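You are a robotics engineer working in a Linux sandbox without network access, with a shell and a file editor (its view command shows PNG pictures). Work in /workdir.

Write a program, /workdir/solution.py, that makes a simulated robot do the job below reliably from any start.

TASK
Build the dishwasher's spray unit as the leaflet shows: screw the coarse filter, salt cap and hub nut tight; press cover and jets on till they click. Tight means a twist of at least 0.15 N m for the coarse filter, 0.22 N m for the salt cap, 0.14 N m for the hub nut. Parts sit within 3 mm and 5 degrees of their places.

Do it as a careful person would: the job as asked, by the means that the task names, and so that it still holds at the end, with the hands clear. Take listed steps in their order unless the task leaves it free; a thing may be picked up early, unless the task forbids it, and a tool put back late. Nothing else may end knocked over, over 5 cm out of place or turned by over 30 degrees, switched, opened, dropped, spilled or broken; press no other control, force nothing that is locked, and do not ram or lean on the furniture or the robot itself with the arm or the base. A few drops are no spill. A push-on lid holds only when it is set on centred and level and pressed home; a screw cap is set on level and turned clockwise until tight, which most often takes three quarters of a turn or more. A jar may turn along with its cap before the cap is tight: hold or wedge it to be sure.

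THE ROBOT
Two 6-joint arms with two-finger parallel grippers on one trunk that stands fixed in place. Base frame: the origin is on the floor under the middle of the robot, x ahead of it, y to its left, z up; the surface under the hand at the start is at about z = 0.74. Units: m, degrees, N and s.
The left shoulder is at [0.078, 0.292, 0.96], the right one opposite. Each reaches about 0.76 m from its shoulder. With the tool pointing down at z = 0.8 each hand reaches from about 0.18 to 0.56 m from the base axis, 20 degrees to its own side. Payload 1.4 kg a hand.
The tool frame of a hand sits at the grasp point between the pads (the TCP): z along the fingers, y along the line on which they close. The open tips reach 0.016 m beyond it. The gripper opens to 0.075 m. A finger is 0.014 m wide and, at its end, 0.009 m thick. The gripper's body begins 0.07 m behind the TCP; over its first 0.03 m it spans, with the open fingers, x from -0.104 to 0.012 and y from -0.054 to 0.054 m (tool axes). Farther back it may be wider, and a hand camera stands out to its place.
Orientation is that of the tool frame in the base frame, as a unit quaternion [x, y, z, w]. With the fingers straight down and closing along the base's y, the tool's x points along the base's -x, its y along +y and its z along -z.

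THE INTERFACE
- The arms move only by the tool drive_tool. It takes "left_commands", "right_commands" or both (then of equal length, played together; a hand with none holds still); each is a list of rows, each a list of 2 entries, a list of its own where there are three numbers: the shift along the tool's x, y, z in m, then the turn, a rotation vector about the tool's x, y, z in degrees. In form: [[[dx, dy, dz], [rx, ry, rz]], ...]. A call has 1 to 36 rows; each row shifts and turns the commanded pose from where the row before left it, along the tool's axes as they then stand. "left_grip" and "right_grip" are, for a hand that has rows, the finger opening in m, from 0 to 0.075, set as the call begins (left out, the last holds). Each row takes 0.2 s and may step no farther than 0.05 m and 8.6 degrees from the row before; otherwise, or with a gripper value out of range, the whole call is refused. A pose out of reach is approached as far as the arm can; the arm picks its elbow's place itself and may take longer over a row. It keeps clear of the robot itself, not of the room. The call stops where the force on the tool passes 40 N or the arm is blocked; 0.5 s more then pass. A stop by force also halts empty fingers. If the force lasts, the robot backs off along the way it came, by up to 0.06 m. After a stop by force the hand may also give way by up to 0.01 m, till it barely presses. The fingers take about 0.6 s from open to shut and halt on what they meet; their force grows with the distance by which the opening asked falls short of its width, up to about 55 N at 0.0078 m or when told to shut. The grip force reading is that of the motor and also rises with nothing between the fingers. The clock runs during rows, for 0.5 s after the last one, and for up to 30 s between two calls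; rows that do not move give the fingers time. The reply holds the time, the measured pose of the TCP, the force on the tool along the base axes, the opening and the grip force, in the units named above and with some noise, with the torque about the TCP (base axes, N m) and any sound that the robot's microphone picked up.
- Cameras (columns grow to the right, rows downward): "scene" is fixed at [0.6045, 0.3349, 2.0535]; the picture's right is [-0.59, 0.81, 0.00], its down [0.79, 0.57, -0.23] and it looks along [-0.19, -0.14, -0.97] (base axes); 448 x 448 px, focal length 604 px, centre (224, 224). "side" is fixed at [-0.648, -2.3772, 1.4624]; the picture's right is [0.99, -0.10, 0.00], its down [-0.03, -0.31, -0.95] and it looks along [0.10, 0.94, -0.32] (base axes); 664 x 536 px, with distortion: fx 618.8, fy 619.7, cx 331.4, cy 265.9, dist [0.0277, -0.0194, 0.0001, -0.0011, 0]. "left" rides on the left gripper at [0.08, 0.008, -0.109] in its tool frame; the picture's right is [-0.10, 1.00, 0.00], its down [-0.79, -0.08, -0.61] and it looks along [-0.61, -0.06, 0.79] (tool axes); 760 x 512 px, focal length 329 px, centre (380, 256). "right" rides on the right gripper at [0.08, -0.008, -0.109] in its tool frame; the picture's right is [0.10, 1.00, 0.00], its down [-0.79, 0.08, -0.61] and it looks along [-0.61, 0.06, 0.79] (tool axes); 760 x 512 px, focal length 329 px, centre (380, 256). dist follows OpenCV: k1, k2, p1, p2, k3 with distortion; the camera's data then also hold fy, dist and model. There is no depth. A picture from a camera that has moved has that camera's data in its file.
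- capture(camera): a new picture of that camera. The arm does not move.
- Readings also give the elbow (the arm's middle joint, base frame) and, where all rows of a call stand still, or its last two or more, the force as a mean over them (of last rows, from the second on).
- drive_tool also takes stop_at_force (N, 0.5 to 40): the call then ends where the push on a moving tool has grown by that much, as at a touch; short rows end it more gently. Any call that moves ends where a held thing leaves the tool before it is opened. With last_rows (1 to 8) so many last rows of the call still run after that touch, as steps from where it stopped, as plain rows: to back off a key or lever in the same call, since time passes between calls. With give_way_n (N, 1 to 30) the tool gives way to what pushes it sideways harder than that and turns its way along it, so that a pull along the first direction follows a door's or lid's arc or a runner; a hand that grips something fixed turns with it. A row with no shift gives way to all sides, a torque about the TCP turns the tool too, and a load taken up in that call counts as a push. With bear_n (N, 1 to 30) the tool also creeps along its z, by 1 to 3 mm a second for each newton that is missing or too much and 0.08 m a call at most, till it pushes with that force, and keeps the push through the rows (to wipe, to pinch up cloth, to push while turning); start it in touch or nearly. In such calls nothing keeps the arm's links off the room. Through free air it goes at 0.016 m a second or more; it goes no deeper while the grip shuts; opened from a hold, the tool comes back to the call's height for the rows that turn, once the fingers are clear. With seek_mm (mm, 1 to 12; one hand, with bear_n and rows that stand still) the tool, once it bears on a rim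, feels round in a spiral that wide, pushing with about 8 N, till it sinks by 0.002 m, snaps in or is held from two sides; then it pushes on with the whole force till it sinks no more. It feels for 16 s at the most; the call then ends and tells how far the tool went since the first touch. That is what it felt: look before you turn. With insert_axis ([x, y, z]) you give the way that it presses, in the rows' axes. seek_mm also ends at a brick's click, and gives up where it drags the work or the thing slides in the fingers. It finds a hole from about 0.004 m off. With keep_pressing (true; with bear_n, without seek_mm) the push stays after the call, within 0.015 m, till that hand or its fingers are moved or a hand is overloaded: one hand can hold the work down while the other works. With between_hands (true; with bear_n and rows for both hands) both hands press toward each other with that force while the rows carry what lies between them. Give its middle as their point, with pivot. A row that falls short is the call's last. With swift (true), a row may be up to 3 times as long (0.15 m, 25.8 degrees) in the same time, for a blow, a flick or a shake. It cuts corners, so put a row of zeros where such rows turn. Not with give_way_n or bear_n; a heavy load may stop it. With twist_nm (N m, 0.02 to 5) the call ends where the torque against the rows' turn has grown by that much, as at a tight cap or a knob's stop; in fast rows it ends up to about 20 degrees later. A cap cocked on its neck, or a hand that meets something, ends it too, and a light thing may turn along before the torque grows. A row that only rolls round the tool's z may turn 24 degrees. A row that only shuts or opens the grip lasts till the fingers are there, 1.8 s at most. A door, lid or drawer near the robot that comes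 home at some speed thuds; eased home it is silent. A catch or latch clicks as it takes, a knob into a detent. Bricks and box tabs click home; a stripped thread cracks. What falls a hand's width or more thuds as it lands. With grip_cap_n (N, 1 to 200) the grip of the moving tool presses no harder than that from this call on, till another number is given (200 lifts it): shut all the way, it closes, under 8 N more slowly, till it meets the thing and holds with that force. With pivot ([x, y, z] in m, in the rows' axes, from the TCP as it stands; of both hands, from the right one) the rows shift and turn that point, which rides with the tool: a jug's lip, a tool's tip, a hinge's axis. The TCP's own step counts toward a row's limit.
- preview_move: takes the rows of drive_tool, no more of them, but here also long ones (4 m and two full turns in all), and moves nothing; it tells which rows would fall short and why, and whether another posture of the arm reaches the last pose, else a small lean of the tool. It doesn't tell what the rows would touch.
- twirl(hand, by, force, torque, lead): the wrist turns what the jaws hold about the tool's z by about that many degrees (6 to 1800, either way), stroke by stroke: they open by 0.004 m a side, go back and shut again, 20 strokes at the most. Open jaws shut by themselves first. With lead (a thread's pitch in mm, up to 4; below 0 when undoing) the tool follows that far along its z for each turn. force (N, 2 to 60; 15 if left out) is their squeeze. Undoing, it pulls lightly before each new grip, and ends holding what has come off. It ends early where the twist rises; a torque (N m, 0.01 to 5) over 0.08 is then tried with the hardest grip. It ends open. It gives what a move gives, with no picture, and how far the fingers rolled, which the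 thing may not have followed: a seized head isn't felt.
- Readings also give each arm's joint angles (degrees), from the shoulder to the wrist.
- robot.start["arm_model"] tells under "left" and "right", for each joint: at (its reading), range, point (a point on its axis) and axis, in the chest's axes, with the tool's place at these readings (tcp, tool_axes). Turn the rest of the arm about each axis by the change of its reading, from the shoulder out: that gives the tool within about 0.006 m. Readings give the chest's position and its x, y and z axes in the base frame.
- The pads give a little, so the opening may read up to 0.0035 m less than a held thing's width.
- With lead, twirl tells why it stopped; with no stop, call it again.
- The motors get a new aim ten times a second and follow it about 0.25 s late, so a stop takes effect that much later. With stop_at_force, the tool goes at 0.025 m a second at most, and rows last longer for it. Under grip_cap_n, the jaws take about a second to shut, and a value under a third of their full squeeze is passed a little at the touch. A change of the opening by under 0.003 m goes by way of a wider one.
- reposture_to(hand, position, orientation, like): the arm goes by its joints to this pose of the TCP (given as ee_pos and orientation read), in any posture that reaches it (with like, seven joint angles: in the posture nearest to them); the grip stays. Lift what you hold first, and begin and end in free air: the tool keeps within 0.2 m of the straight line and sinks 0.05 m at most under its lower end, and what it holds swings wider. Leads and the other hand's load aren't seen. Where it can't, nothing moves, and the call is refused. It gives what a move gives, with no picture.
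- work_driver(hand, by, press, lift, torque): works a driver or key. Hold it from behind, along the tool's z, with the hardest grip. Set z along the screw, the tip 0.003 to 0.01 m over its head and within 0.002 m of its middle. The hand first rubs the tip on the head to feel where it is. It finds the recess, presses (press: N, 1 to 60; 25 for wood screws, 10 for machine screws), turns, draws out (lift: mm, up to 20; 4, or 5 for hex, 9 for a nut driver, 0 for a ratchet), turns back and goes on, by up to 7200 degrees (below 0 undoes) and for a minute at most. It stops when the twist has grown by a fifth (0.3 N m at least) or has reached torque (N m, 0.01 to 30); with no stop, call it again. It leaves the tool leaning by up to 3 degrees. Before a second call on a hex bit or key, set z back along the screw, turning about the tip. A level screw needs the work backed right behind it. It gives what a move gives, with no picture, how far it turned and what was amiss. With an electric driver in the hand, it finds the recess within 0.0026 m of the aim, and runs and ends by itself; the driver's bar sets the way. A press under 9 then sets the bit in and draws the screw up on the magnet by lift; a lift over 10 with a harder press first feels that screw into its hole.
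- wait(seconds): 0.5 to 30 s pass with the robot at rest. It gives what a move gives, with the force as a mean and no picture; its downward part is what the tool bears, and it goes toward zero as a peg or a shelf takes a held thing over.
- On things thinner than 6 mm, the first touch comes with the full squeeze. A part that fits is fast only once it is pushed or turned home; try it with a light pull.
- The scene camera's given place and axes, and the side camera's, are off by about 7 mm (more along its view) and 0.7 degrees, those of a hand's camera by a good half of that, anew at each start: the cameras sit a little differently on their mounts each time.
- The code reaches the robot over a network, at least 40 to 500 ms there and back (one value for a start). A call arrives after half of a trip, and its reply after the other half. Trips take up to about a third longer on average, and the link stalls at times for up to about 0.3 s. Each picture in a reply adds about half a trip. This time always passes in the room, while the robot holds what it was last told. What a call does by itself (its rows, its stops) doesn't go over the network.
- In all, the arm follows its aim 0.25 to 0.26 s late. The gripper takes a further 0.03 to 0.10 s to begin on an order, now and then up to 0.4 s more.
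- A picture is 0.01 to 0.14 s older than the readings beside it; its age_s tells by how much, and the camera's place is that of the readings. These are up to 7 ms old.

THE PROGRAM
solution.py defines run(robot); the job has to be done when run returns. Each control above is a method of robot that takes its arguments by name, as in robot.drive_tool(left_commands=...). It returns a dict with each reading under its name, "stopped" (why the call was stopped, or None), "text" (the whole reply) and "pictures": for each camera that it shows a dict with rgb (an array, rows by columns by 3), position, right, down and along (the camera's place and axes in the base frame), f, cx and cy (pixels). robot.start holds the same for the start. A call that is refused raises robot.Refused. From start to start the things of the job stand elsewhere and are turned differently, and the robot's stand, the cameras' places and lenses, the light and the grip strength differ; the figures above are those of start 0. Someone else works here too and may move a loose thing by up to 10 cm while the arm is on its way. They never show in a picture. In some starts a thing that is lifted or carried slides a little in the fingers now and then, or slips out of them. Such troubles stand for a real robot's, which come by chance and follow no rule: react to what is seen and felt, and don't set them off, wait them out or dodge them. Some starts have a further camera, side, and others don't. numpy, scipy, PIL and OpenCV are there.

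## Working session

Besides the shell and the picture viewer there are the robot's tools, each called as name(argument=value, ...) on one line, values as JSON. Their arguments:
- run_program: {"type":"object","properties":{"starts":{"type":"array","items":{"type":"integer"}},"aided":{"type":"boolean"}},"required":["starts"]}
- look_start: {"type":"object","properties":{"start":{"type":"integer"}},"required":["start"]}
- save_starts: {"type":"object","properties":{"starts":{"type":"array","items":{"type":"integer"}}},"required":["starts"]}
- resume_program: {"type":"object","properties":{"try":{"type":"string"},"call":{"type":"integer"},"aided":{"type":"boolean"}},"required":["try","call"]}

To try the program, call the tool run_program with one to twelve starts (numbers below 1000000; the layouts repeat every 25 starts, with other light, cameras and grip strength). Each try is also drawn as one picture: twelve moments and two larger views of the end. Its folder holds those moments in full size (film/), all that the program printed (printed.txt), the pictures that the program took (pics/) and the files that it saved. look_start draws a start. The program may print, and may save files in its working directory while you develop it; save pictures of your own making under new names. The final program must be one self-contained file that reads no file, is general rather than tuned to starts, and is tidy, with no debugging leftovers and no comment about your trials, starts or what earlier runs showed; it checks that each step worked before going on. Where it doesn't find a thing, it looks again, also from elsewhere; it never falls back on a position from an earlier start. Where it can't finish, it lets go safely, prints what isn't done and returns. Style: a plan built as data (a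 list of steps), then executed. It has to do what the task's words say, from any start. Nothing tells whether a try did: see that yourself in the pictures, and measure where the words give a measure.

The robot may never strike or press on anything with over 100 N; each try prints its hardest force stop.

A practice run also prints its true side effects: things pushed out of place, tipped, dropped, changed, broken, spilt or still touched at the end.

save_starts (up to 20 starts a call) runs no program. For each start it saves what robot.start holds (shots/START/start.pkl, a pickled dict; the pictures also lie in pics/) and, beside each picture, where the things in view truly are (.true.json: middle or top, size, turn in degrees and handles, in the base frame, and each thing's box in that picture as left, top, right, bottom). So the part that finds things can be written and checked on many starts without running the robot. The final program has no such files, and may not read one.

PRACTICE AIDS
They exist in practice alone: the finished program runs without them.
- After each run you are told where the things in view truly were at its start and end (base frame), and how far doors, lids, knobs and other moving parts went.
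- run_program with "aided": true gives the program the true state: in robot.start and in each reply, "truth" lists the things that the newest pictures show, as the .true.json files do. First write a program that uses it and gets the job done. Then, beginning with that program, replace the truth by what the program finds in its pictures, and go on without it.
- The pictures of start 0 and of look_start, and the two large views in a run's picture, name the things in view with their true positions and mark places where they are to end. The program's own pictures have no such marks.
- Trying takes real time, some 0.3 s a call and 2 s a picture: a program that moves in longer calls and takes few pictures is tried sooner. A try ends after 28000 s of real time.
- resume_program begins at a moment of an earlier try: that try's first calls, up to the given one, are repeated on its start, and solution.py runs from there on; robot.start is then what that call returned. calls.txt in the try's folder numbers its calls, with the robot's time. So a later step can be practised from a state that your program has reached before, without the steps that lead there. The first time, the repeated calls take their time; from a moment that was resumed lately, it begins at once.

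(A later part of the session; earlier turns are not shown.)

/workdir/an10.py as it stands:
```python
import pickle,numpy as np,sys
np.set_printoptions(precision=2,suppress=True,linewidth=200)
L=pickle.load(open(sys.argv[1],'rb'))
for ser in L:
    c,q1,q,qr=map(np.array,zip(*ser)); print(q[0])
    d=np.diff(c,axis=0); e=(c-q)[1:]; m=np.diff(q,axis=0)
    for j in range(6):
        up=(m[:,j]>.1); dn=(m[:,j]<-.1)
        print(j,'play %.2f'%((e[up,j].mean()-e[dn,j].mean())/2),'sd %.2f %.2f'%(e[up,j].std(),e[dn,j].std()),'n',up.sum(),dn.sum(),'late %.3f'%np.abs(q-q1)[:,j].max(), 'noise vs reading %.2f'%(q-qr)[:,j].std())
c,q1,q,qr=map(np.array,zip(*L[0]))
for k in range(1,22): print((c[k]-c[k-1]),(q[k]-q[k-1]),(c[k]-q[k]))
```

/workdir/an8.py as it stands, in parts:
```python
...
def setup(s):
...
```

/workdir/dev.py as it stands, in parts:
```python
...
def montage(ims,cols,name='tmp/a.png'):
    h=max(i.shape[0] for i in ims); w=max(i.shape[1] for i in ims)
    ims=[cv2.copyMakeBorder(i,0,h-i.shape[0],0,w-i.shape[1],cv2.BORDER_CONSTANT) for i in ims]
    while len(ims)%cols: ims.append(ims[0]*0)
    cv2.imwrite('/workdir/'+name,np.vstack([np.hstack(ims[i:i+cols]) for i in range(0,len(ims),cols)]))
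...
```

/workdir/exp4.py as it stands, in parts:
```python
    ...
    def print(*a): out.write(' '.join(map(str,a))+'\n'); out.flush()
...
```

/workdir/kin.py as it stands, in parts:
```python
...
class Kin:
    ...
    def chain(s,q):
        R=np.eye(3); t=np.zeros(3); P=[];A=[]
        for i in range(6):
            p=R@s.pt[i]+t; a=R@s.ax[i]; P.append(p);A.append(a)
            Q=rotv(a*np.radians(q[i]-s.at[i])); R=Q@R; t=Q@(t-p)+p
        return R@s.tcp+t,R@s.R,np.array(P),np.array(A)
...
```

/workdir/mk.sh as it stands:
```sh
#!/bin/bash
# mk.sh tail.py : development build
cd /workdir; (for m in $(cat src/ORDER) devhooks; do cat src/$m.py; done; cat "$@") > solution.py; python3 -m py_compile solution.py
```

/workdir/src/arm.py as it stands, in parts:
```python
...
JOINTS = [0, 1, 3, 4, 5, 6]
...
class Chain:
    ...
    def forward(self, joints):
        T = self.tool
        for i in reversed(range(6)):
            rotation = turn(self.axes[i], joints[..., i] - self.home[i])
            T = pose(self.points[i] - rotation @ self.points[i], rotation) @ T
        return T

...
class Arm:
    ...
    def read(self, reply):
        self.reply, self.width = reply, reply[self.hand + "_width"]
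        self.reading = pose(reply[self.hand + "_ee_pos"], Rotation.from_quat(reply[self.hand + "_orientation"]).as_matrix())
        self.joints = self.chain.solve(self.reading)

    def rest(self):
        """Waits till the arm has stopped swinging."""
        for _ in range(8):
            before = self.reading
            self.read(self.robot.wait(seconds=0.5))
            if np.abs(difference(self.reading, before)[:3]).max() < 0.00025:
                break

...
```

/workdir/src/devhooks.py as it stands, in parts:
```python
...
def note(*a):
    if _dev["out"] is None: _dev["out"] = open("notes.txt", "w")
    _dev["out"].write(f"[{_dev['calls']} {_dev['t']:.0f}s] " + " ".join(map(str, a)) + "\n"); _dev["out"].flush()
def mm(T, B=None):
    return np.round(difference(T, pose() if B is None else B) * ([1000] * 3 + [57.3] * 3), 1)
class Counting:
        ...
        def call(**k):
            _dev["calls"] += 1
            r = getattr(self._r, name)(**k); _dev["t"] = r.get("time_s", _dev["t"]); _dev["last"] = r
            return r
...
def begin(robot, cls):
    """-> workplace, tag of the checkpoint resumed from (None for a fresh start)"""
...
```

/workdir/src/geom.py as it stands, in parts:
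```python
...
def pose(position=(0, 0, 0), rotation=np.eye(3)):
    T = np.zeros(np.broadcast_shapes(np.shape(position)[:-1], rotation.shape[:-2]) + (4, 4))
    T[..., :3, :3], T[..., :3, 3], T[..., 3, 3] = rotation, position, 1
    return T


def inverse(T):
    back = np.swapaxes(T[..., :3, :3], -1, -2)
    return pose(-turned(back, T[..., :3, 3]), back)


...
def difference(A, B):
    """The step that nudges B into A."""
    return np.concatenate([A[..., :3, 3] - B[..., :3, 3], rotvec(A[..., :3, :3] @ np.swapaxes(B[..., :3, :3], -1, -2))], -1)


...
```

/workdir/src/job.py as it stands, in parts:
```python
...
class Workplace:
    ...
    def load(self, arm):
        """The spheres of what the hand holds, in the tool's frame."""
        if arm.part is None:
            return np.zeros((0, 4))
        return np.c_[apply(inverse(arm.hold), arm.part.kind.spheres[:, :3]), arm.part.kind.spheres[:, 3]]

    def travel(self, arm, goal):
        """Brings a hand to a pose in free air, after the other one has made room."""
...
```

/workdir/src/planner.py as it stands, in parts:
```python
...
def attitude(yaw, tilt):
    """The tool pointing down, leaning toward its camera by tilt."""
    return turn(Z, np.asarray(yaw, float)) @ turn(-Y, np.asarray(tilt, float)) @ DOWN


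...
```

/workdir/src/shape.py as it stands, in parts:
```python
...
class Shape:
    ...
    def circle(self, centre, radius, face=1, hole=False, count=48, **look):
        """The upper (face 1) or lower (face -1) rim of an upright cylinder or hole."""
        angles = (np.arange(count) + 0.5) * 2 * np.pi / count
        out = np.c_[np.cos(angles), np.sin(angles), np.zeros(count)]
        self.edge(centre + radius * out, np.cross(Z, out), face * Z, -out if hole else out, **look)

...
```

View /workdir/runs/014_start2/film.png

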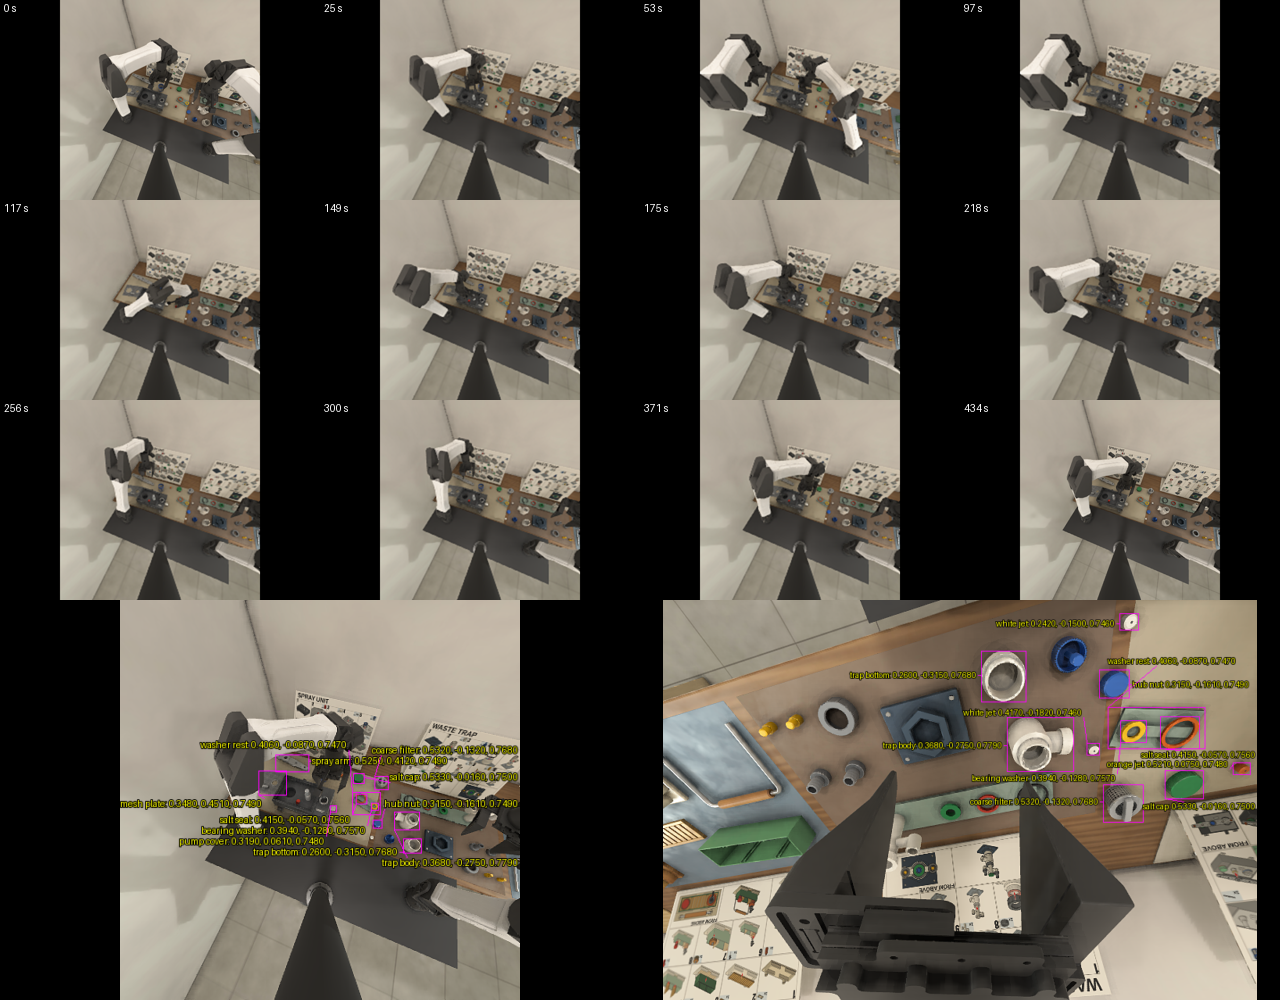

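```bash
cd /workdir && cat > exp7.py <<'EOF'
def run(robot):
    w,tag=begin(robot,Hands); arm=w.arms[0]; rng=np.random.default_rng(0); log=[]
    for xy,yaw,n in(((-0.03,0.0),70,5),((-0.03,0.0),70,10),((0.12,0.1),20,5)):
        w.travel(arm,pose((*xy,0.2),attitude(yaw,0))); arm.rest()
        q0=arm.joints.copy(); cmd=q0.copy(); ser=[]
        for k in range(32):
            step=rng.choice([-1,1],6)*rng.choice([0.1,0.25,0.5,0.8,1.2],6) if k else np.ones(6)
            step-=0.25*(cmd-q0)*(np.abs(cmd-q0)>1.5)
            if k>25: step*=0
            A,B=arm.chain.forward(np.array([cmd,cmd+step])); d=difference(B,A); b=A[:3,:3].T
            sh=np.diff((1-np.cos(np.linspace(0,np.pi,n+1)))/2)
            arm.call([[(b@d[:3]*s).tolist(),np.degrees(b@d[3:]*s).tolist()] for s in sh]); cmd=cmd+step; q1=arm.joints.copy()
            arm.read(w.robot.wait(seconds=0.5)); ser.append((cmd.copy(),q1,arm.joints.copy(),np.array(arm.reply['left_joint angles'])[JOINTS]))
        log.append(ser)
    pickle.dump(log,open('fr.pkl','wb'))
EOF
./mk.sh exp7.py; sed -i 's/range(1,22)/range(12,32)/' an10.py
```

```text
(no output)
```

resume_program(try="013_start2", call=73)

```text
start 2: the program ran to its end; ended at 466 s after 199 calls; force stops 0; side effects: none; picture: runs/015_start2/film.png
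truly, at the start (base frame, m): drain valve middle [0.325, -0.035, 0.751], turned 83.0 degrees; mesh plate middle [0.348, 0.451, 0.749], turned -80.0 degrees; fine filter middle [0.469, 0.171, 0.773], turned -165.0 degrees; salt seal middle [0.415, -0.057, 0.756], turned -106.0 degrees; bearing washer middle [0.394, -0.128, 0.757], turned -106.0 degrees; spray arm middle [0.525, 0.412, 0.749], turned 79.0 degrees; pump cover middle [0.319, 0.061, 0.748], turned 5.0 degrees; coarse filter middle [0.532, -0.132, 0.768], turned 3.0 degrees; salt cap middle [0.533, -0.016, 0.75], turned 79.0 degrees; hub nut middle [0.315, -0.161, 0.749], turned 168.0 degrees; orange jet middle [0.521, 0.075, 0.748], turned -19.0 degrees; white jet middle [0.417, -0.182, 0.746], turned -5.0 degrees; white jet middle [0.242, -0.15, 0.746], turned 67.0 degrees; crumb catcher middle [0.26, -0.225, 0.765], turned -90.0 degrees; trap body middle [0.368, -0.275, 0.779], turned 80.0 degrees; washer rest middle [0.406, -0.087, 0.747], turned -106.0 degrees
truly, at the end (base frame, m): drain valve middle [0.275, 0.223, 0.801], turned -175.0 degrees; mesh plate middle [0.348, 0.451, 0.749], turned -80.0 degrees; fine filter middle [0.469, 0.171, 0.773], turned -165.0 degrees; salt seal middle [0.415, -0.057, 0.756], turned -106.0 degrees; bearing washer middle [0.394, -0.128, 0.757], turned -106.0 degrees; spray arm middle [0.525, 0.412, 0.749], turned 79.0 degrees; pump cover middle [0.319, 0.061, 0.748], turned 5.0 degrees; coarse filter middle [0.532, -0.132, 0.768], turned 3.0 degrees; salt cap middle [0.533, -0.016, 0.75], turned 79.0 degrees; hub nut middle [0.315, -0.161, 0.749], turned 168.0 degrees; orange jet middle [0.521, 0.075, 0.748], turned -19.0 degrees; white jet middle [0.417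, -0.182, 0.746], turned -5.0 degrees; white jet middle [0.242, -0.15, 0.746], turned 67.0 degrees; trap bottom middle [0.26, -0.315, 0.768], turned -78.0 degrees; trap body middle [0.368, -0.275, 0.779], turned 80.0 degrees; leaflet middle [0.689, 0.195, 0.873], turned -90.0 degrees
```

```bash
cd /workdir && python3 an10.py runs/015_start2/fr.pkl
```

```text
[ 18.08  -5.39 120.31  66.24  89.    89.09]
0 play 0.04 sd 0.13 0.10 n 14 9 late 0.148 noise vs reading 0.04
1 play 0.20 sd 0.14 0.24 n 7 11 late 0.244 noise vs reading 0.06
2 play 0.14 sd 0.15 0.17 n 11 10 late 0.122 noise vs reading 0.06
3 play 0.20 sd 0.11 0.19 n 10 10 late 0.178 noise vs reading 0.06
4 play 0.20 sd 0.08 0.12 n 8 12 late 0.160 noise vs reading 0.04
5 play 0.14 sd 0.11 0.19 n 9 14 late 0.229 noise vs reading 0.05
[ 16.85  -5.67 121.07  65.26  88.77  88.18]
0 play 0.14 sd 0.12 0.14 n 11 10 late 0.134 noise vs reading 0.06
1 play 0.11 sd 0.23 0.24 n 15 8 late 0.082 noise vs reading 0.06
2 play 0.06 sd 0.16 0.19 n 9 12 late 0.085 noise vs reading 0.06
3 play 0.19 sd 0.12 0.12 n 10 10 late 0.093 noise vs reading 0.04
4 play 0.19 sd 0.17 0.21 n 8 11 late 0.069 noise vs reading 0.06
5 play 0.18 sd 0.21 0.18 n 14 9 late 0.090 noise vs reading 0.06
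[-0.   31.03 76.08 73.91 88.53 20.83]
0 play 0.14 sd 0.13 0.06 n 9 10 late 0.123 noise vs reading 0.03
1 play 0.27 sd 0.21 0.17 n 9 7 late 0.119 noise vs reading 0.07
2 play 0.08 sd 0.21 0.22 n 6 14 late 0.165 noise vs reading 0.09
3 play 0.15 sd 0.25 0.24 n 14 10 late 0.159 noise vs reading 0.09
4 play 0.11 sd 0.17 0.16 n 11 6 late 0.111 noise vs reading 0.05
5 play 0.13 sd 0.13 0.20 n 14 9 late 0.136 noise vs reading 0.05
[ 0.8  -0.1  -0.11  0.8  -1.33 -1.2 ] [ 0.61 -0.51  0.44  0.38 -0.77 -1.15] [-0.16  0.08  0.06 -0.43 -0.66 -0.46]
[-0.1  -0.5  -1.78  0.8  -0.25 -0.6 ] [-0.05 -0.2  -1.57  0.82 -0.45 -0.93] [-0.21 -0.22 -0.16 -0.45 -0.46 -0.13]
[ 0.5   0.5  -0.5  -0.5   0.25  1.55] [ 0.53 -0.08 -0.46 -0.12  0.09  1.36] [-0.24  0.36 -0.2  -0.83 -0.29  0.06]
[-1.68 -1.2  -0.1   0.1   0.1   0.8 ] [-1.7  -0.98 -0.34 -0.04  0.09  0.7 ] [-0.22  0.14  0.05 -0.68 -0.29  0.16]
[ 0.1  1.2  0.1  1.2  1.2 -1.2] [-0.1   0.85  0.09  0.91  0.99 -1.1 ] [-0.02  0.49  0.06 -0.4  -0.07  0.06]
[-0.25 -1.2   0.25  0.01 -0.77  0.71] [-0.11 -0.4   0.15  0.05 -0.3   0.46] [-0.16 -0.31  0.16 -0.44 -0.54  0.31]
[ 0.5   0.5  -0.8   0.01  0.1  -1.2 ] [ 0.33 -0.01 -0.57  0.08 -0.11 -0.81] [ 0.01  0.2  -0.06 -0.52 -0.34 -0.07]
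[ 0.5  -0.1   1.2   0.31 -0.25  0.68] [ 0.58  0.08  0.82  0.38 -0.16  0.57] [-0.06  0.02  0.31 -0.59 -0.43  0.04]
[-0.25  0.1  -0.5   0.63  0.8   0.51] [-0.19 -0.14 -0.17  0.6   0.37  0.38] [-0.13  0.26 -0.02 -0.56  0.    0.17]
[ 0.1  -0.5  -0.8  -0.98 -0.24  0.25] [ 0.12 -0.01 -0.83 -0.46  0.01  0.22] [-0.15 -0.23  0.02 -1.08 -0.24  0.2 ]
[-0.8   0.25 -1.2  -0.98 -1.63 -0.5 ] [-0.81 -0.07 -1.18 -1.14 -1.59 -0.45] [-0.13  0.1  -0.   -0.92 -0.28  0.15]
[ 0.5   0.5  -0.05  1.2  -1.2  -0.8 ] [ 0.38  0.1   0.01  0.49 -1.14 -0.52] [-0.02  0.5  -0.06 -0.22 -0.34 -0.12]
[ 0.25  0.5   0.56 -1.74 -1.2   0.65] [ 0.43  0.72  0.27 -1.13 -0.95  0.3 ] [-0.2   0.27  0.24 -0.83 -0.59  0.23]
[ 0.5  -1.2  -0.8   0.5   1.78 -0.81] [ 0.59 -0.82 -0.48  0.24  1.36 -0.34] [-0.29 -0.11 -0.08 -0.56 -0.18 -0.25]
[0. 0. 0. 0. 0. 0.] [-0.01  0.02 -0.04  0.02 -0.   -0.01] [-0.28 -0.12 -0.04 -0.58 -0.18 -0.24]
[0. 0. 0. 0. 0. 0.] [-0.01  0.02 -0.04  0.02 -0.   -0.01] [-0.27 -0.14 -0.01 -0.6  -0.18 -0.24]
[0. 0. 0. 0. 0. 0.] [ 0.   -0.   -0.02  0.02  0.    0.  ] [-0.27 -0.14  0.01 -0.63 -0.18 -0.24]
[0. 0. 0. 0. 0. 0.] [-0.01  0.02 -0.02 -0.   -0.   -0.01] [-0.27 -0.16  0.03 -0.62 -0.18 -0.23]
[0. 0. 0. 0. 0. 0.] [ 0.   -0.   -0.02  0.02  0.    0.  ] [-0.27 -0.16  0.05 -0.65 -0.18 -0.23]
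[0. 0. 0. 0. 0. 0.] [ 0.02  0.   -0.03  0.02  0.    0.02] [-0.29 -0.16  0.08 -0.67 -0.18 -0.25]
```

```bash
cd /workdir && cat > an11.py <<'EOF'
from an8 import *
import matplotlib; matplotlib.use('Agg')
EOF
cat > an11.py <<'EOF'
from an8 import *
arms,S=setup(2); ch=arms[0].chain
L=pickle.load(open('runs/015_start2/fr.pkl','rb'))+pickle.load(open('runs/014_start2/fr.pkl','rb'))
ims=[]
for ser in L:
    c,q1,q,qr=map(np.array,zip(*ser)); q=(q+qr)/2
    if len(c)==32: c,q=c[:26],q[:26]
    R=[];P=[]
    for j in range(6):
        best=min((np.mean((q[1:,j]-np.clip(q[:-1,j],c[1:,j]-b-p,c[1:,j]-b+p))**2),b,p) for b in np.arange(-1,1,.02) for p in np.arange(0,.5,.02))
        _,b,p=best; R.append(q[1:,j]-np.clip(q[:-1,j],c[1:,j]-b-p,c[1:,j]-b+p)); P.append((p,best[0]**.5))
        im=np.full((200,260,3),255,'uint8'); d=np.diff(q[:,j])
        for k in range(1,len(c)): cv2.circle(im,(int(130+(q[k,j]-q[:,j].mean())*45),int(100-(c[k,j]-q[k,j]-b)*130)),3,(0,0,255) if d[k-1]>.12 else (255,0,0) if d[k-1]<-.12 else (150,150,150),-1)
        cv2.rectangle(im,(0,0),(259,199),(0,0,0)); ims.append(im)
    R=np.array(R).T; print(np.array(P).T); 
    D=difference(ch.forward(q[1:]),ch.forward(q[1:]-R))*([1000]*3+[57.3]*3); print('cart sd',D.std(0))
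montage(ims,6)
print(np.corrcoef(R.T))
EOF
python3 an11.py
```

```text
[[0.06 0.24 0.18 0.24 0.2  0.18]
 [0.11 0.16 0.11 0.12 0.1  0.16]]
cart sd [0.65 0.51 0.68 0.12 0.21 0.12]
[[0.18 0.14 0.08 0.2  0.22 0.22]
 [0.11 0.22 0.16 0.11 0.16 0.17]]
cart sd [0.61 0.58 0.61 0.16 0.21 0.11]
[[0.16 0.32 0.2  0.2  0.22 0.18]
 [0.06 0.15 0.22 0.22 0.11 0.12]]
cart sd [0.74 0.39 0.82 0.11 0.22 0.11]
[[0.12 0.2  0.22 0.24 0.22 0.18]
 [0.14 0.18 0.14 0.16 0.12 0.18]]
cart sd [0.6  0.52 0.69 0.12 0.19 0.14]
[[0.12 0.36 0.04 0.2  0.26 0.22]
 [0.1  0.22 0.22 0.15 0.09 0.14]]
cart sd [0.76 0.69 1.07 0.09 0.23 0.12]
[[0.16 0.4  0.18 0.22 0.22 0.18]
 [0.09 0.15 0.16 0.15 0.12 0.15]]
cart sd [0.53 0.7  0.71 0.18 0.15 0.14]
[[ 1.    0.44 -0.61  0.32  0.39  0.37]
 [ 0.44  1.   -0.55  0.41  0.39 -0.  ]
 [-0.61 -0.55  1.   -0.49 -0.33 -0.13]
 [ 0.32  0.41 -0.49  1.    0.45  0.01]
 [ 0.39  0.39 -0.33  0.45  1.    0.26]
 [ 0.37 -0.   -0.13  0.01  0.26  1.  ]]
```

View /workdir/tmp/a.png

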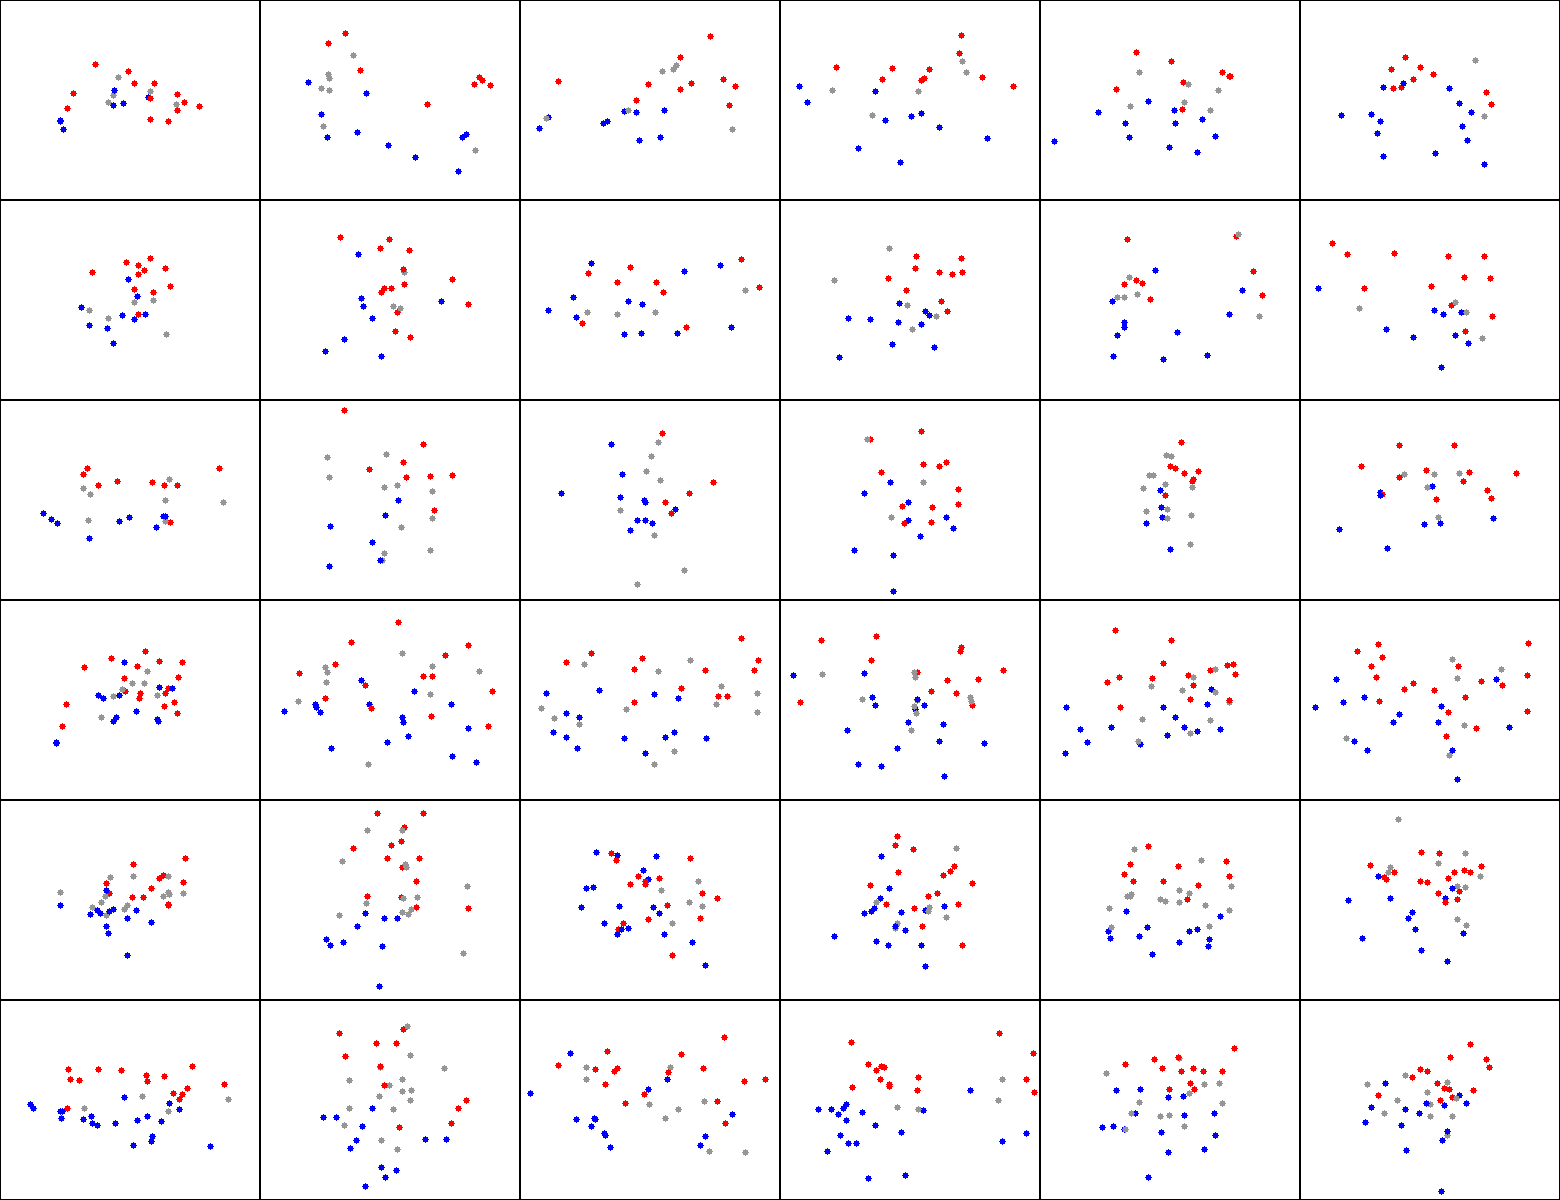

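```bash
cd /workdir && cat > an11.py <<'EOF'
from an8 import *
arms,S=setup(2); ch=arms[0].chain
L=pickle.load(open('runs/015_start2/fr.pkl','rb'))+pickle.load(open('runs/014_start2/fr.pkl','rb'))
U=np.array([1000]*3+[57.3]*3); Es=[];Ds=[];Sg=[]
for ser in L:
    c,q1,q,qr=map(np.array,zip(*ser)); q=(q+qr)/2
    if len(c)==32: c,q=c[:26],q[:26]
    sg=np.clip(np.diff(q,axis=0)/.15,-1,1)
    e=(c-q)[1:]-np.array([.15,.25,.2,.22,.22,.2])*sg; e-=e.mean(0)
    T=ch.forward(q[1:]); E=difference(ch.forward(q[1:]+e),T)*U; D=difference(ch.forward(c[1:]),ch.forward(c[:-1]))*U
    Es.append(E);Ds.append(D)
    print('sd',E.std(0),'autocorr',np.array([np.corrcoef(E[1:,j],E[:-1,j])[0,1] for j in range(6)]),'corr w step',np.array([np.corrcoef(E[:,j],D[:,j])[0,1] for j in range(6)]))
for e,d in list(zip(Es[1],Ds[1]))[:25]: print(e,d)
EOF
python3 an11.py
```

```text
sd [0.69 0.6  0.76 0.12 0.22 0.12] autocorr [0.04 0.1  0.09 0.41 0.36 0.14] corr w step [-0.25 -0.25 -0.28 -0.18  0.11 -0.26]
sd [0.85 0.74 0.58 0.19 0.22 0.12] autocorr [0.27 0.59 0.03 0.01 0.29 0.11] corr w step [-0.38 -0.4  -0.18  0.18 -0.08  0.31]
sd [0.89 0.52 1.08 0.17 0.23 0.14] autocorr [-0.37 -0.13  0.14  0.31 -0.35  0.15] corr w step [-0.24 -0.27  0.15  0.06 -0.09  0.09]
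sd [0.72 0.64 0.68 0.16 0.19 0.16] autocorr [-0.04  0.46  0.42  0.02 -0.29 -0.17] corr w step [ 0.08 -0.27  0.02  0.03  0.14 -0.19]
sd [0.78 0.78 1.27 0.13 0.25 0.15] autocorr [ 0.22  0.35  0.4  -0.05 -0.2  -0.18] corr w step [-0.29 -0.22  0.45  0.23  0.22  0.21]
sd [0.64 0.77 0.88 0.19 0.2  0.17] autocorr [ 0.29  0.27 -0.07 -0.23 -0.12  0.14] corr w step [-0.   -0.2   0.35  0.07  0.29  0.31]
[ 1.36 -0.   -0.18  0.19 -0.21  0.1 ] [-4.6   0.45 -2.14  0.9   0.14 -0.32]
[ 0.7   0.33  0.31  0.34 -0.36  0.  ] [ 6.09 -0.3   2.07 -0.1  -0.54  1.15]
[-1.08  0.48 -0.63 -0.08 -0.1  -0.15] [-6.52 -1.21 -1.35  0.37  1.08 -1.48]
[ 0.76 -0.12  0.33 -0.32 -0.26 -0.09] [-1.43  2.52 -2.45  0.25  0.61  0.85]
[ 1.3   0.25  0.89 -0.17 -0.34  0.1 ] [ 5.08  3.    3.69 -0.7  -1.37  0.5 ]
[-1.49  1.48  0.1   0.24 -0.13  0.2 ] [ 9.98 -3.97  2.16 -0.63 -1.48  0.  ]
[-0.93  0.9  -1.64  0.22  0.4  -0.11] [ 5.95 -6.92  8.96 -1.2  -2.24 -0.71]
[-1.27 -0.24  0.06 -0.29 -0.15  0.01] [ 5.62 -3.73  2.45 -1.04 -0.48  0.85]
[-1.38  0.59 -0.12  0.04  0.28 -0.21] [ 1.68  1.79  8.74 -0.8  -1.36 -1.  ]
[-0.13  0.52  0.29 -0.25 -0.03 -0.15] [-3.83 -4.1   4.87 -0.49  0.33 -0.05]
[0.93 1.41 0.34 0.46 0.08 0.09] [-4.89  0.74 -8.57  1.14  1.85 -0.71]
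[ 0.25  0.32  0.39  0.12 -0.21  0.1 ] [-7.46  0.45 -3.26 -0.46  2.46  0.22]
[ 0.39  0.14  0.76  0.13 -0.3  -0.28] [-0.41 -1.08 -0.33  0.81 -0.07 -0.54]
[-0.15 -0.21  0.85 -0.11 -0.03 -0.07] [-1.37  4.93 -7.15  0.07  0.55  1.17]
[-0.08 -0.06 -0.23  0.05  0.16 -0.07] [-4.27  2.15 -1.79  0.39  1.64 -0.95]
[-1.04  0.61 -0.45  0.08  0.18  0.  ] [ 8.5  -0.56 -0.42 -0.71 -0.68  1.61]
[-0.83  0.35  0.28 -0.09 -0.01  0.09] [ 6.8  -3.21  4.78 -0.59 -1.12  0.7 ]
[-0.01 -0.67 -0.66  0.05  0.23  0.03] [-6.11 -2.69 -2.75  0.28 -0.13 -2.12]
[ 0.16 -0.91 -0.44 -0.06  0.2  -0.09] [-2.73  0.53  7.7  -0.13 -1.29 -1.44]
[ 0.38 -1.48  0.07 -0.01  0.02  0.03] [-7.95  3.75 -8.14  0.65  2.33 -0.87]
[ 0.79 -0.43  0.77 -0.07 -0.22  0.24] [ 7.23 -2.7   3.9  -0.16 -1.32  0.4 ]
[-0.09 -1.05 -0.94 -0.07  0.17  0.03] [ 1.21 -1.42 -3.41  0.1  -0.49 -0.14]
[ 1.33 -0.81 -0.3  -0.14  0.36  0.01] [-8.61  0.35  1.17 -0.8   1.43  0.35]
[ 0.41 -1.22 -0.35 -0.22  0.13  0.02] [ 7.85  8.55 -3.24  1.18 -0.48  1.39]
[-0.33 -0.2   0.32  0.01  0.13  0.15] [ 3.31 -5.63  3.82 -0.98 -0.47  0.69]
```

```bash
cd /workdir && cat > exp7.py <<'EOF'
def run(robot):
    w,tag=begin(robot,Hands); arm=w.arms[0]
    w.travel(arm,pose((0.05,0.05,0.2),attitude(40,0))); arm.rest(); T0=arm.reading
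    def mv(d,n=1,r=(0,0,0),**k):
        arm.call([[(np.array(d)/1000/n).tolist(),(np.array(r)/n).tolist()]]*n,**k); arm.read(w.robot.wait(seconds=0.5))
        D=inverse(T0)@arm.reading; return mm(D)
    note('back and forth 10mm')
    for k in range(6): note(mv((10,0,0),3),mv((-10,0,0),3))
    note('steps 0.3 x'); 
    note(np.array([mv((0.3,0,0))[:3] for k in range(14)]).T)
    note(np.array([mv((-0.3,0,0))[:3] for k in range(14)]).T)
    note('steps 1 y'); 
    note(np.array([mv((0,1,0))[:3] for k in range(10)]).T)
    note(np.array([mv((0,-1,0))[:3] for k in range(10)]).T)
    note('steps 2 z')
    note(np.array([mv((0,0,2))[:3] for k in range(12)]).T)
    note('tiny'); note(np.array([mv((0,0,0.01))[:3] for k in range(6)]).T)
EOF
./mk.sh exp7.py
```

```text
(no output)
```

resume_program(try="013_start2", call=73)

```text
start 2: the program ran to its end; ended at 319 s after 159 calls; force stops 0; side effects: none; picture: runs/016_start2/film.png
truly, at the start (base frame, m): drain valve middle [0.325, -0.035, 0.751], turned 83.0 degrees; mesh plate middle [0.348, 0.451, 0.749], turned -80.0 degrees; fine filter middle [0.469, 0.171, 0.773], turned -165.0 degrees; salt seal middle [0.415, -0.057, 0.756], turned -106.0 degrees; bearing washer middle [0.394, -0.128, 0.757], turned -106.0 degrees; spray arm middle [0.525, 0.412, 0.749], turned 79.0 degrees; pump cover middle [0.319, 0.061, 0.748], turned 5.0 degrees; coarse filter middle [0.532, -0.132, 0.768], turned 3.0 degrees; salt cap middle [0.533, -0.016, 0.75], turned 79.0 degrees; hub nut middle [0.315, -0.161, 0.749], turned 168.0 degrees; orange jet middle [0.521, 0.075, 0.748], turned -19.0 degrees; white jet middle [0.417, -0.182, 0.746], turned -5.0 degrees; white jet middle [0.242, -0.15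, 0.746], turned 67.0 degrees; crumb catcher middle [0.26, -0.225, 0.765], turned -90.0 degrees; trap body middle [0.368, -0.275, 0.779], turned 80.0 degrees; washer rest middle [0.406, -0.087, 0.747], turned -106.0 degrees
truly, at the end (base frame, m): drain valve middle [0.275, 0.223, 0.801], turned -175.0 degrees; mesh plate middle [0.348, 0.451, 0.749], turned -80.0 degrees; fine filter middle [0.469, 0.171, 0.773], turned -165.0 degrees; salt seal middle [0.415, -0.057, 0.756], turned -106.0 degrees; bearing washer middle [0.394, -0.128, 0.757], turned -106.0 degrees; spray arm middle [0.525, 0.412, 0.749], turned 79.0 degrees; pump cover middle [0.319, 0.061, 0.748], turned 5.0 degrees; coarse filter middle [0.532, -0.132, 0.768], turned 3.0 degrees; salt cap middle [0.533, -0.016, 0.75], turned 79.0 degrees; hub nut middle [0.315, -0.161, 0.749], turned 168.0 degrees; orange jet middle [0.521, 0.075, 0.748], turned -19.0 degrees; white jet middle [0.417, -0.182, 0.746], turned -5.0 degrees; white jet middle [0.242, -0.15, 0.746], turned 67.0 degrees; trap bottom middle [0.26, -0.315, 0.768], turned -78.0 degrees; trap body middle [0.368, -0.275, 0.779], turned 80.0 degrees; crumb catcher middle [0.26, -0.225, 0.765], turned -90.0 degrees
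```

```bash
cd /workdir && cat runs/016_start2/notes.txt
```

```text
[76 154s] back and forth 10mm
[80 159s] [ 8.3  0.7  0.4 -0.3  0.2 -0. ] [ 1.  -0.4 -0.2 -0.1  0.1 -0. ]
[84 164s] [ 8.5  1.3  1.5 -0.4  0.5  0.1] [ 1.1  1.2 -0.2 -0.1  0.2 -0. ]
[88 169s] [ 8.3  0.6  0.3 -0.4  0.5  0.1] [ 0.5 -0.1 -0.9 -0.1  0.1 -0. ]
[92 174s] [ 9.1  0.2  0.6 -0.4  0.5  0.1] [ 1.1  0.6  0.1 -0.2  0.2 -0. ]
[96 179s] [ 8.5  0.8  0.6 -0.4  0.5 -0. ] [ 0.7  0.3 -1.2 -0.   0.1 -0. ]
[100 184s] [ 8.6  1.3  0.5 -0.5  0.4 -0. ] [-0.2  0.5 -0.4 -0.1  0.1 -0. ]
[100 184s] steps 0.3 x
[128 212s] [[ 0.1  0.2  0.2  0.6  0.6  0.9  1.2  1.3  1.4  2.5  2.7  2.7  2.9  3. ]
 [ 0.3  0.1  0.1  0.   0.  -0.   0.4  0.5  0.6  0.8  0.7  0.7  0.3  0.4]
 [-0.5 -0.4 -0.4 -0.5 -0.5 -0.6  0.1  0.1  0.1  0.6  0.6  0.6  0.6  0.6]]
[156 241s] [[3.  3.1 2.6 2.9 3.  2.6 2.5 2.4 2.  1.7 1.6 1.6 1.3 1.3]
 [0.4 0.3 0.5 0.3 0.3 0.6 0.5 0.4 0.8 0.8 0.8 0.8 1.1 1. ]
 [0.6 0.6 0.7 0.7 0.7 0.7 0.6 0.6 0.7 0.5 0.5 0.5 0.3 0.2]]
[156 241s] steps 1 y
[176 262s] [[ 0.9  1.   0.4  0.7  0.   0.5  0.9  0.4 -0.5 -0.3]
 [ 1.4  1.3  2.1  3.5  4.1  5.4  7.   7.9  8.7  8.9]
 [ 0.1  0.2  0.2  1.   0.6  0.5  1.1  0.7 -0.2 -0.4]]
[196 282s] [[-0.6 -0.3 -0.  -0.  -0.7 -1.1 -0.5 -1.2 -0.5  0.1]
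 [ 9.1  8.9  8.6  7.9  6.4  5.6  5.1  4.   2.6  2.2]
 [-0.3 -0.3 -0.3 -0.4 -0.2 -0.1 -0.6 -0.4 -0.1 -0.2]]
[196 282s] steps 2 z
[220 307s] [[ 0.1 -0.5 -0.8 -0.4 -0.3 -0.5 -0.6 -0.8 -0.8  0.1 -0.7 -0.7]
 [ 1.9  1.1  0.9  1.1  1.1  1.1  1.2  1.   0.7  1.3  0.9  0.5]
 [ 1.   2.   3.9  5.8  8.5  9.9 11.8 13.5 15.8 18.2 19.  21.4]]
[220 307s] tiny
[232 319s] [[-0.7 -0.7 -0.6 -0.5 -0.5 -0.5]
 [ 0.5  0.5  0.6  0.5  0.6  0.6]
 [21.5 21.5 21.6 21.6 21.7 21.7]]
```

```bash
cd /workdir && cat > an12.py <<'EOF'
from an8 import *
arms,S=setup(2); arm=arms[0]; ch=arm.chain; rng=np.random.default_rng(0)
P=np.array([.13,.25,.17,.22,.22,.2]); SIG=np.r_[[.00065]*3,np.radians([.13]*3)]
def trial(comp,gain,rotg,tol,q0,tries=10):
    J=np.array([difference(ch.forward(q0+.01*np.eye(6)[j]),ch.forward(q0))/.01 for j in range(6)]).T; Ji=np.linalg.inv(J)
    p=P*rng.uniform(.7,1.4); n=SIG*rng.normal(size=6); lean=rng.choice([-1.,1],6)
    q=Ji@(np.r_[[.001]*3,[.003]*3]*rng.normal(size=6)); c=q+p*lean-Ji@n
    for k in range(tries+1):
        e=-J@q+np.r_[[.00004]*3,[.001]*3]*rng.normal(size=6); m=max(np.hypot(*e[:2]),.5*abs(e[2]),.04*np.linalg.norm(e[3:]))
        if m<tol or k==tries: return k,m
        d=Ji@(e*np.r_[gain,gain,gain*rotg[0],[rotg[1]]*3]); new=np.where(np.abs(d)>.025,np.sign(d),lean); d=d+comp*P*(new-lean); lean=new
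        D=J@d; rho=np.exp(-np.hypot(np.linalg.norm(D[:3]),.1*np.linalg.norm(D[3:]))/.004); n=rho*n+np.sqrt(1-rho**2)*SIG*rng.normal(size=6)
        c=c+d; a=c+Ji@n; q=np.clip(q,a-p,a+p)
for comp in(0,.25,.5,1.3):
  for gain in(.6,1):
    for rotg in((1,1),(.5,.3)):
        r=np.array([trial(comp,gain,rotg,.0004,np.array(q0,float)) for q0 in([18,-5,120,66,89,89],[0,31,76,73,88,20]) for _ in range(60)])
        print(comp,gain,rotg,'tries %.1f'%r[:,0].mean(),'miss %.2f p95 %.2f'%(r[:,1].mean()*1e3,np.percentile(r[:,1],95)*1e3))
EOF
python3 an12.py
```

```text
0 0.6 (1, 1) tries 6.4 miss 0.44 p95 1.13
0 0.6 (0.5, 0.3) tries 6.4 miss 0.40 p95 0.83
0 1 (1, 1) tries 6.1 miss 0.40 p95 1.00
0 1 (0.5, 0.3) tries 5.6 miss 0.39 p95 0.89
0.25 0.6 (1, 1) tries 5.9 miss 0.41 p95 0.85
0.25 0.6 (0.5, 0.3) tries 5.7 miss 0.35 p95 0.60
0.25 1 (1, 1) tries 5.7 miss 0.40 p95 1.05
0.25 1 (0.5, 0.3) tries 4.9 miss 0.38 p95 0.80
0.5 0.6 (1, 1) tries 5.1 miss 0.35 p95 0.76
0.5 0.6 (0.5, 0.3) tries 4.7 miss 0.32 p95 0.53
0.5 1 (1, 1) tries 4.6 miss 0.37 p95 0.95
0.5 1 (0.5, 0.3) tries 4.8 miss 0.33 p95 0.55
1.3 0.6 (1, 1) tries 5.3 miss 0.49 p95 1.21
1.3 0.6 (0.5, 0.3) tries 5.9 miss 0.50 p95 1.44
1.3 1 (1, 1) tries 7.0 miss 0.80 p95 2.34
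1.3 1 (0.5, 0.3) tries 6.4 miss 0.84 p95 3.12
```

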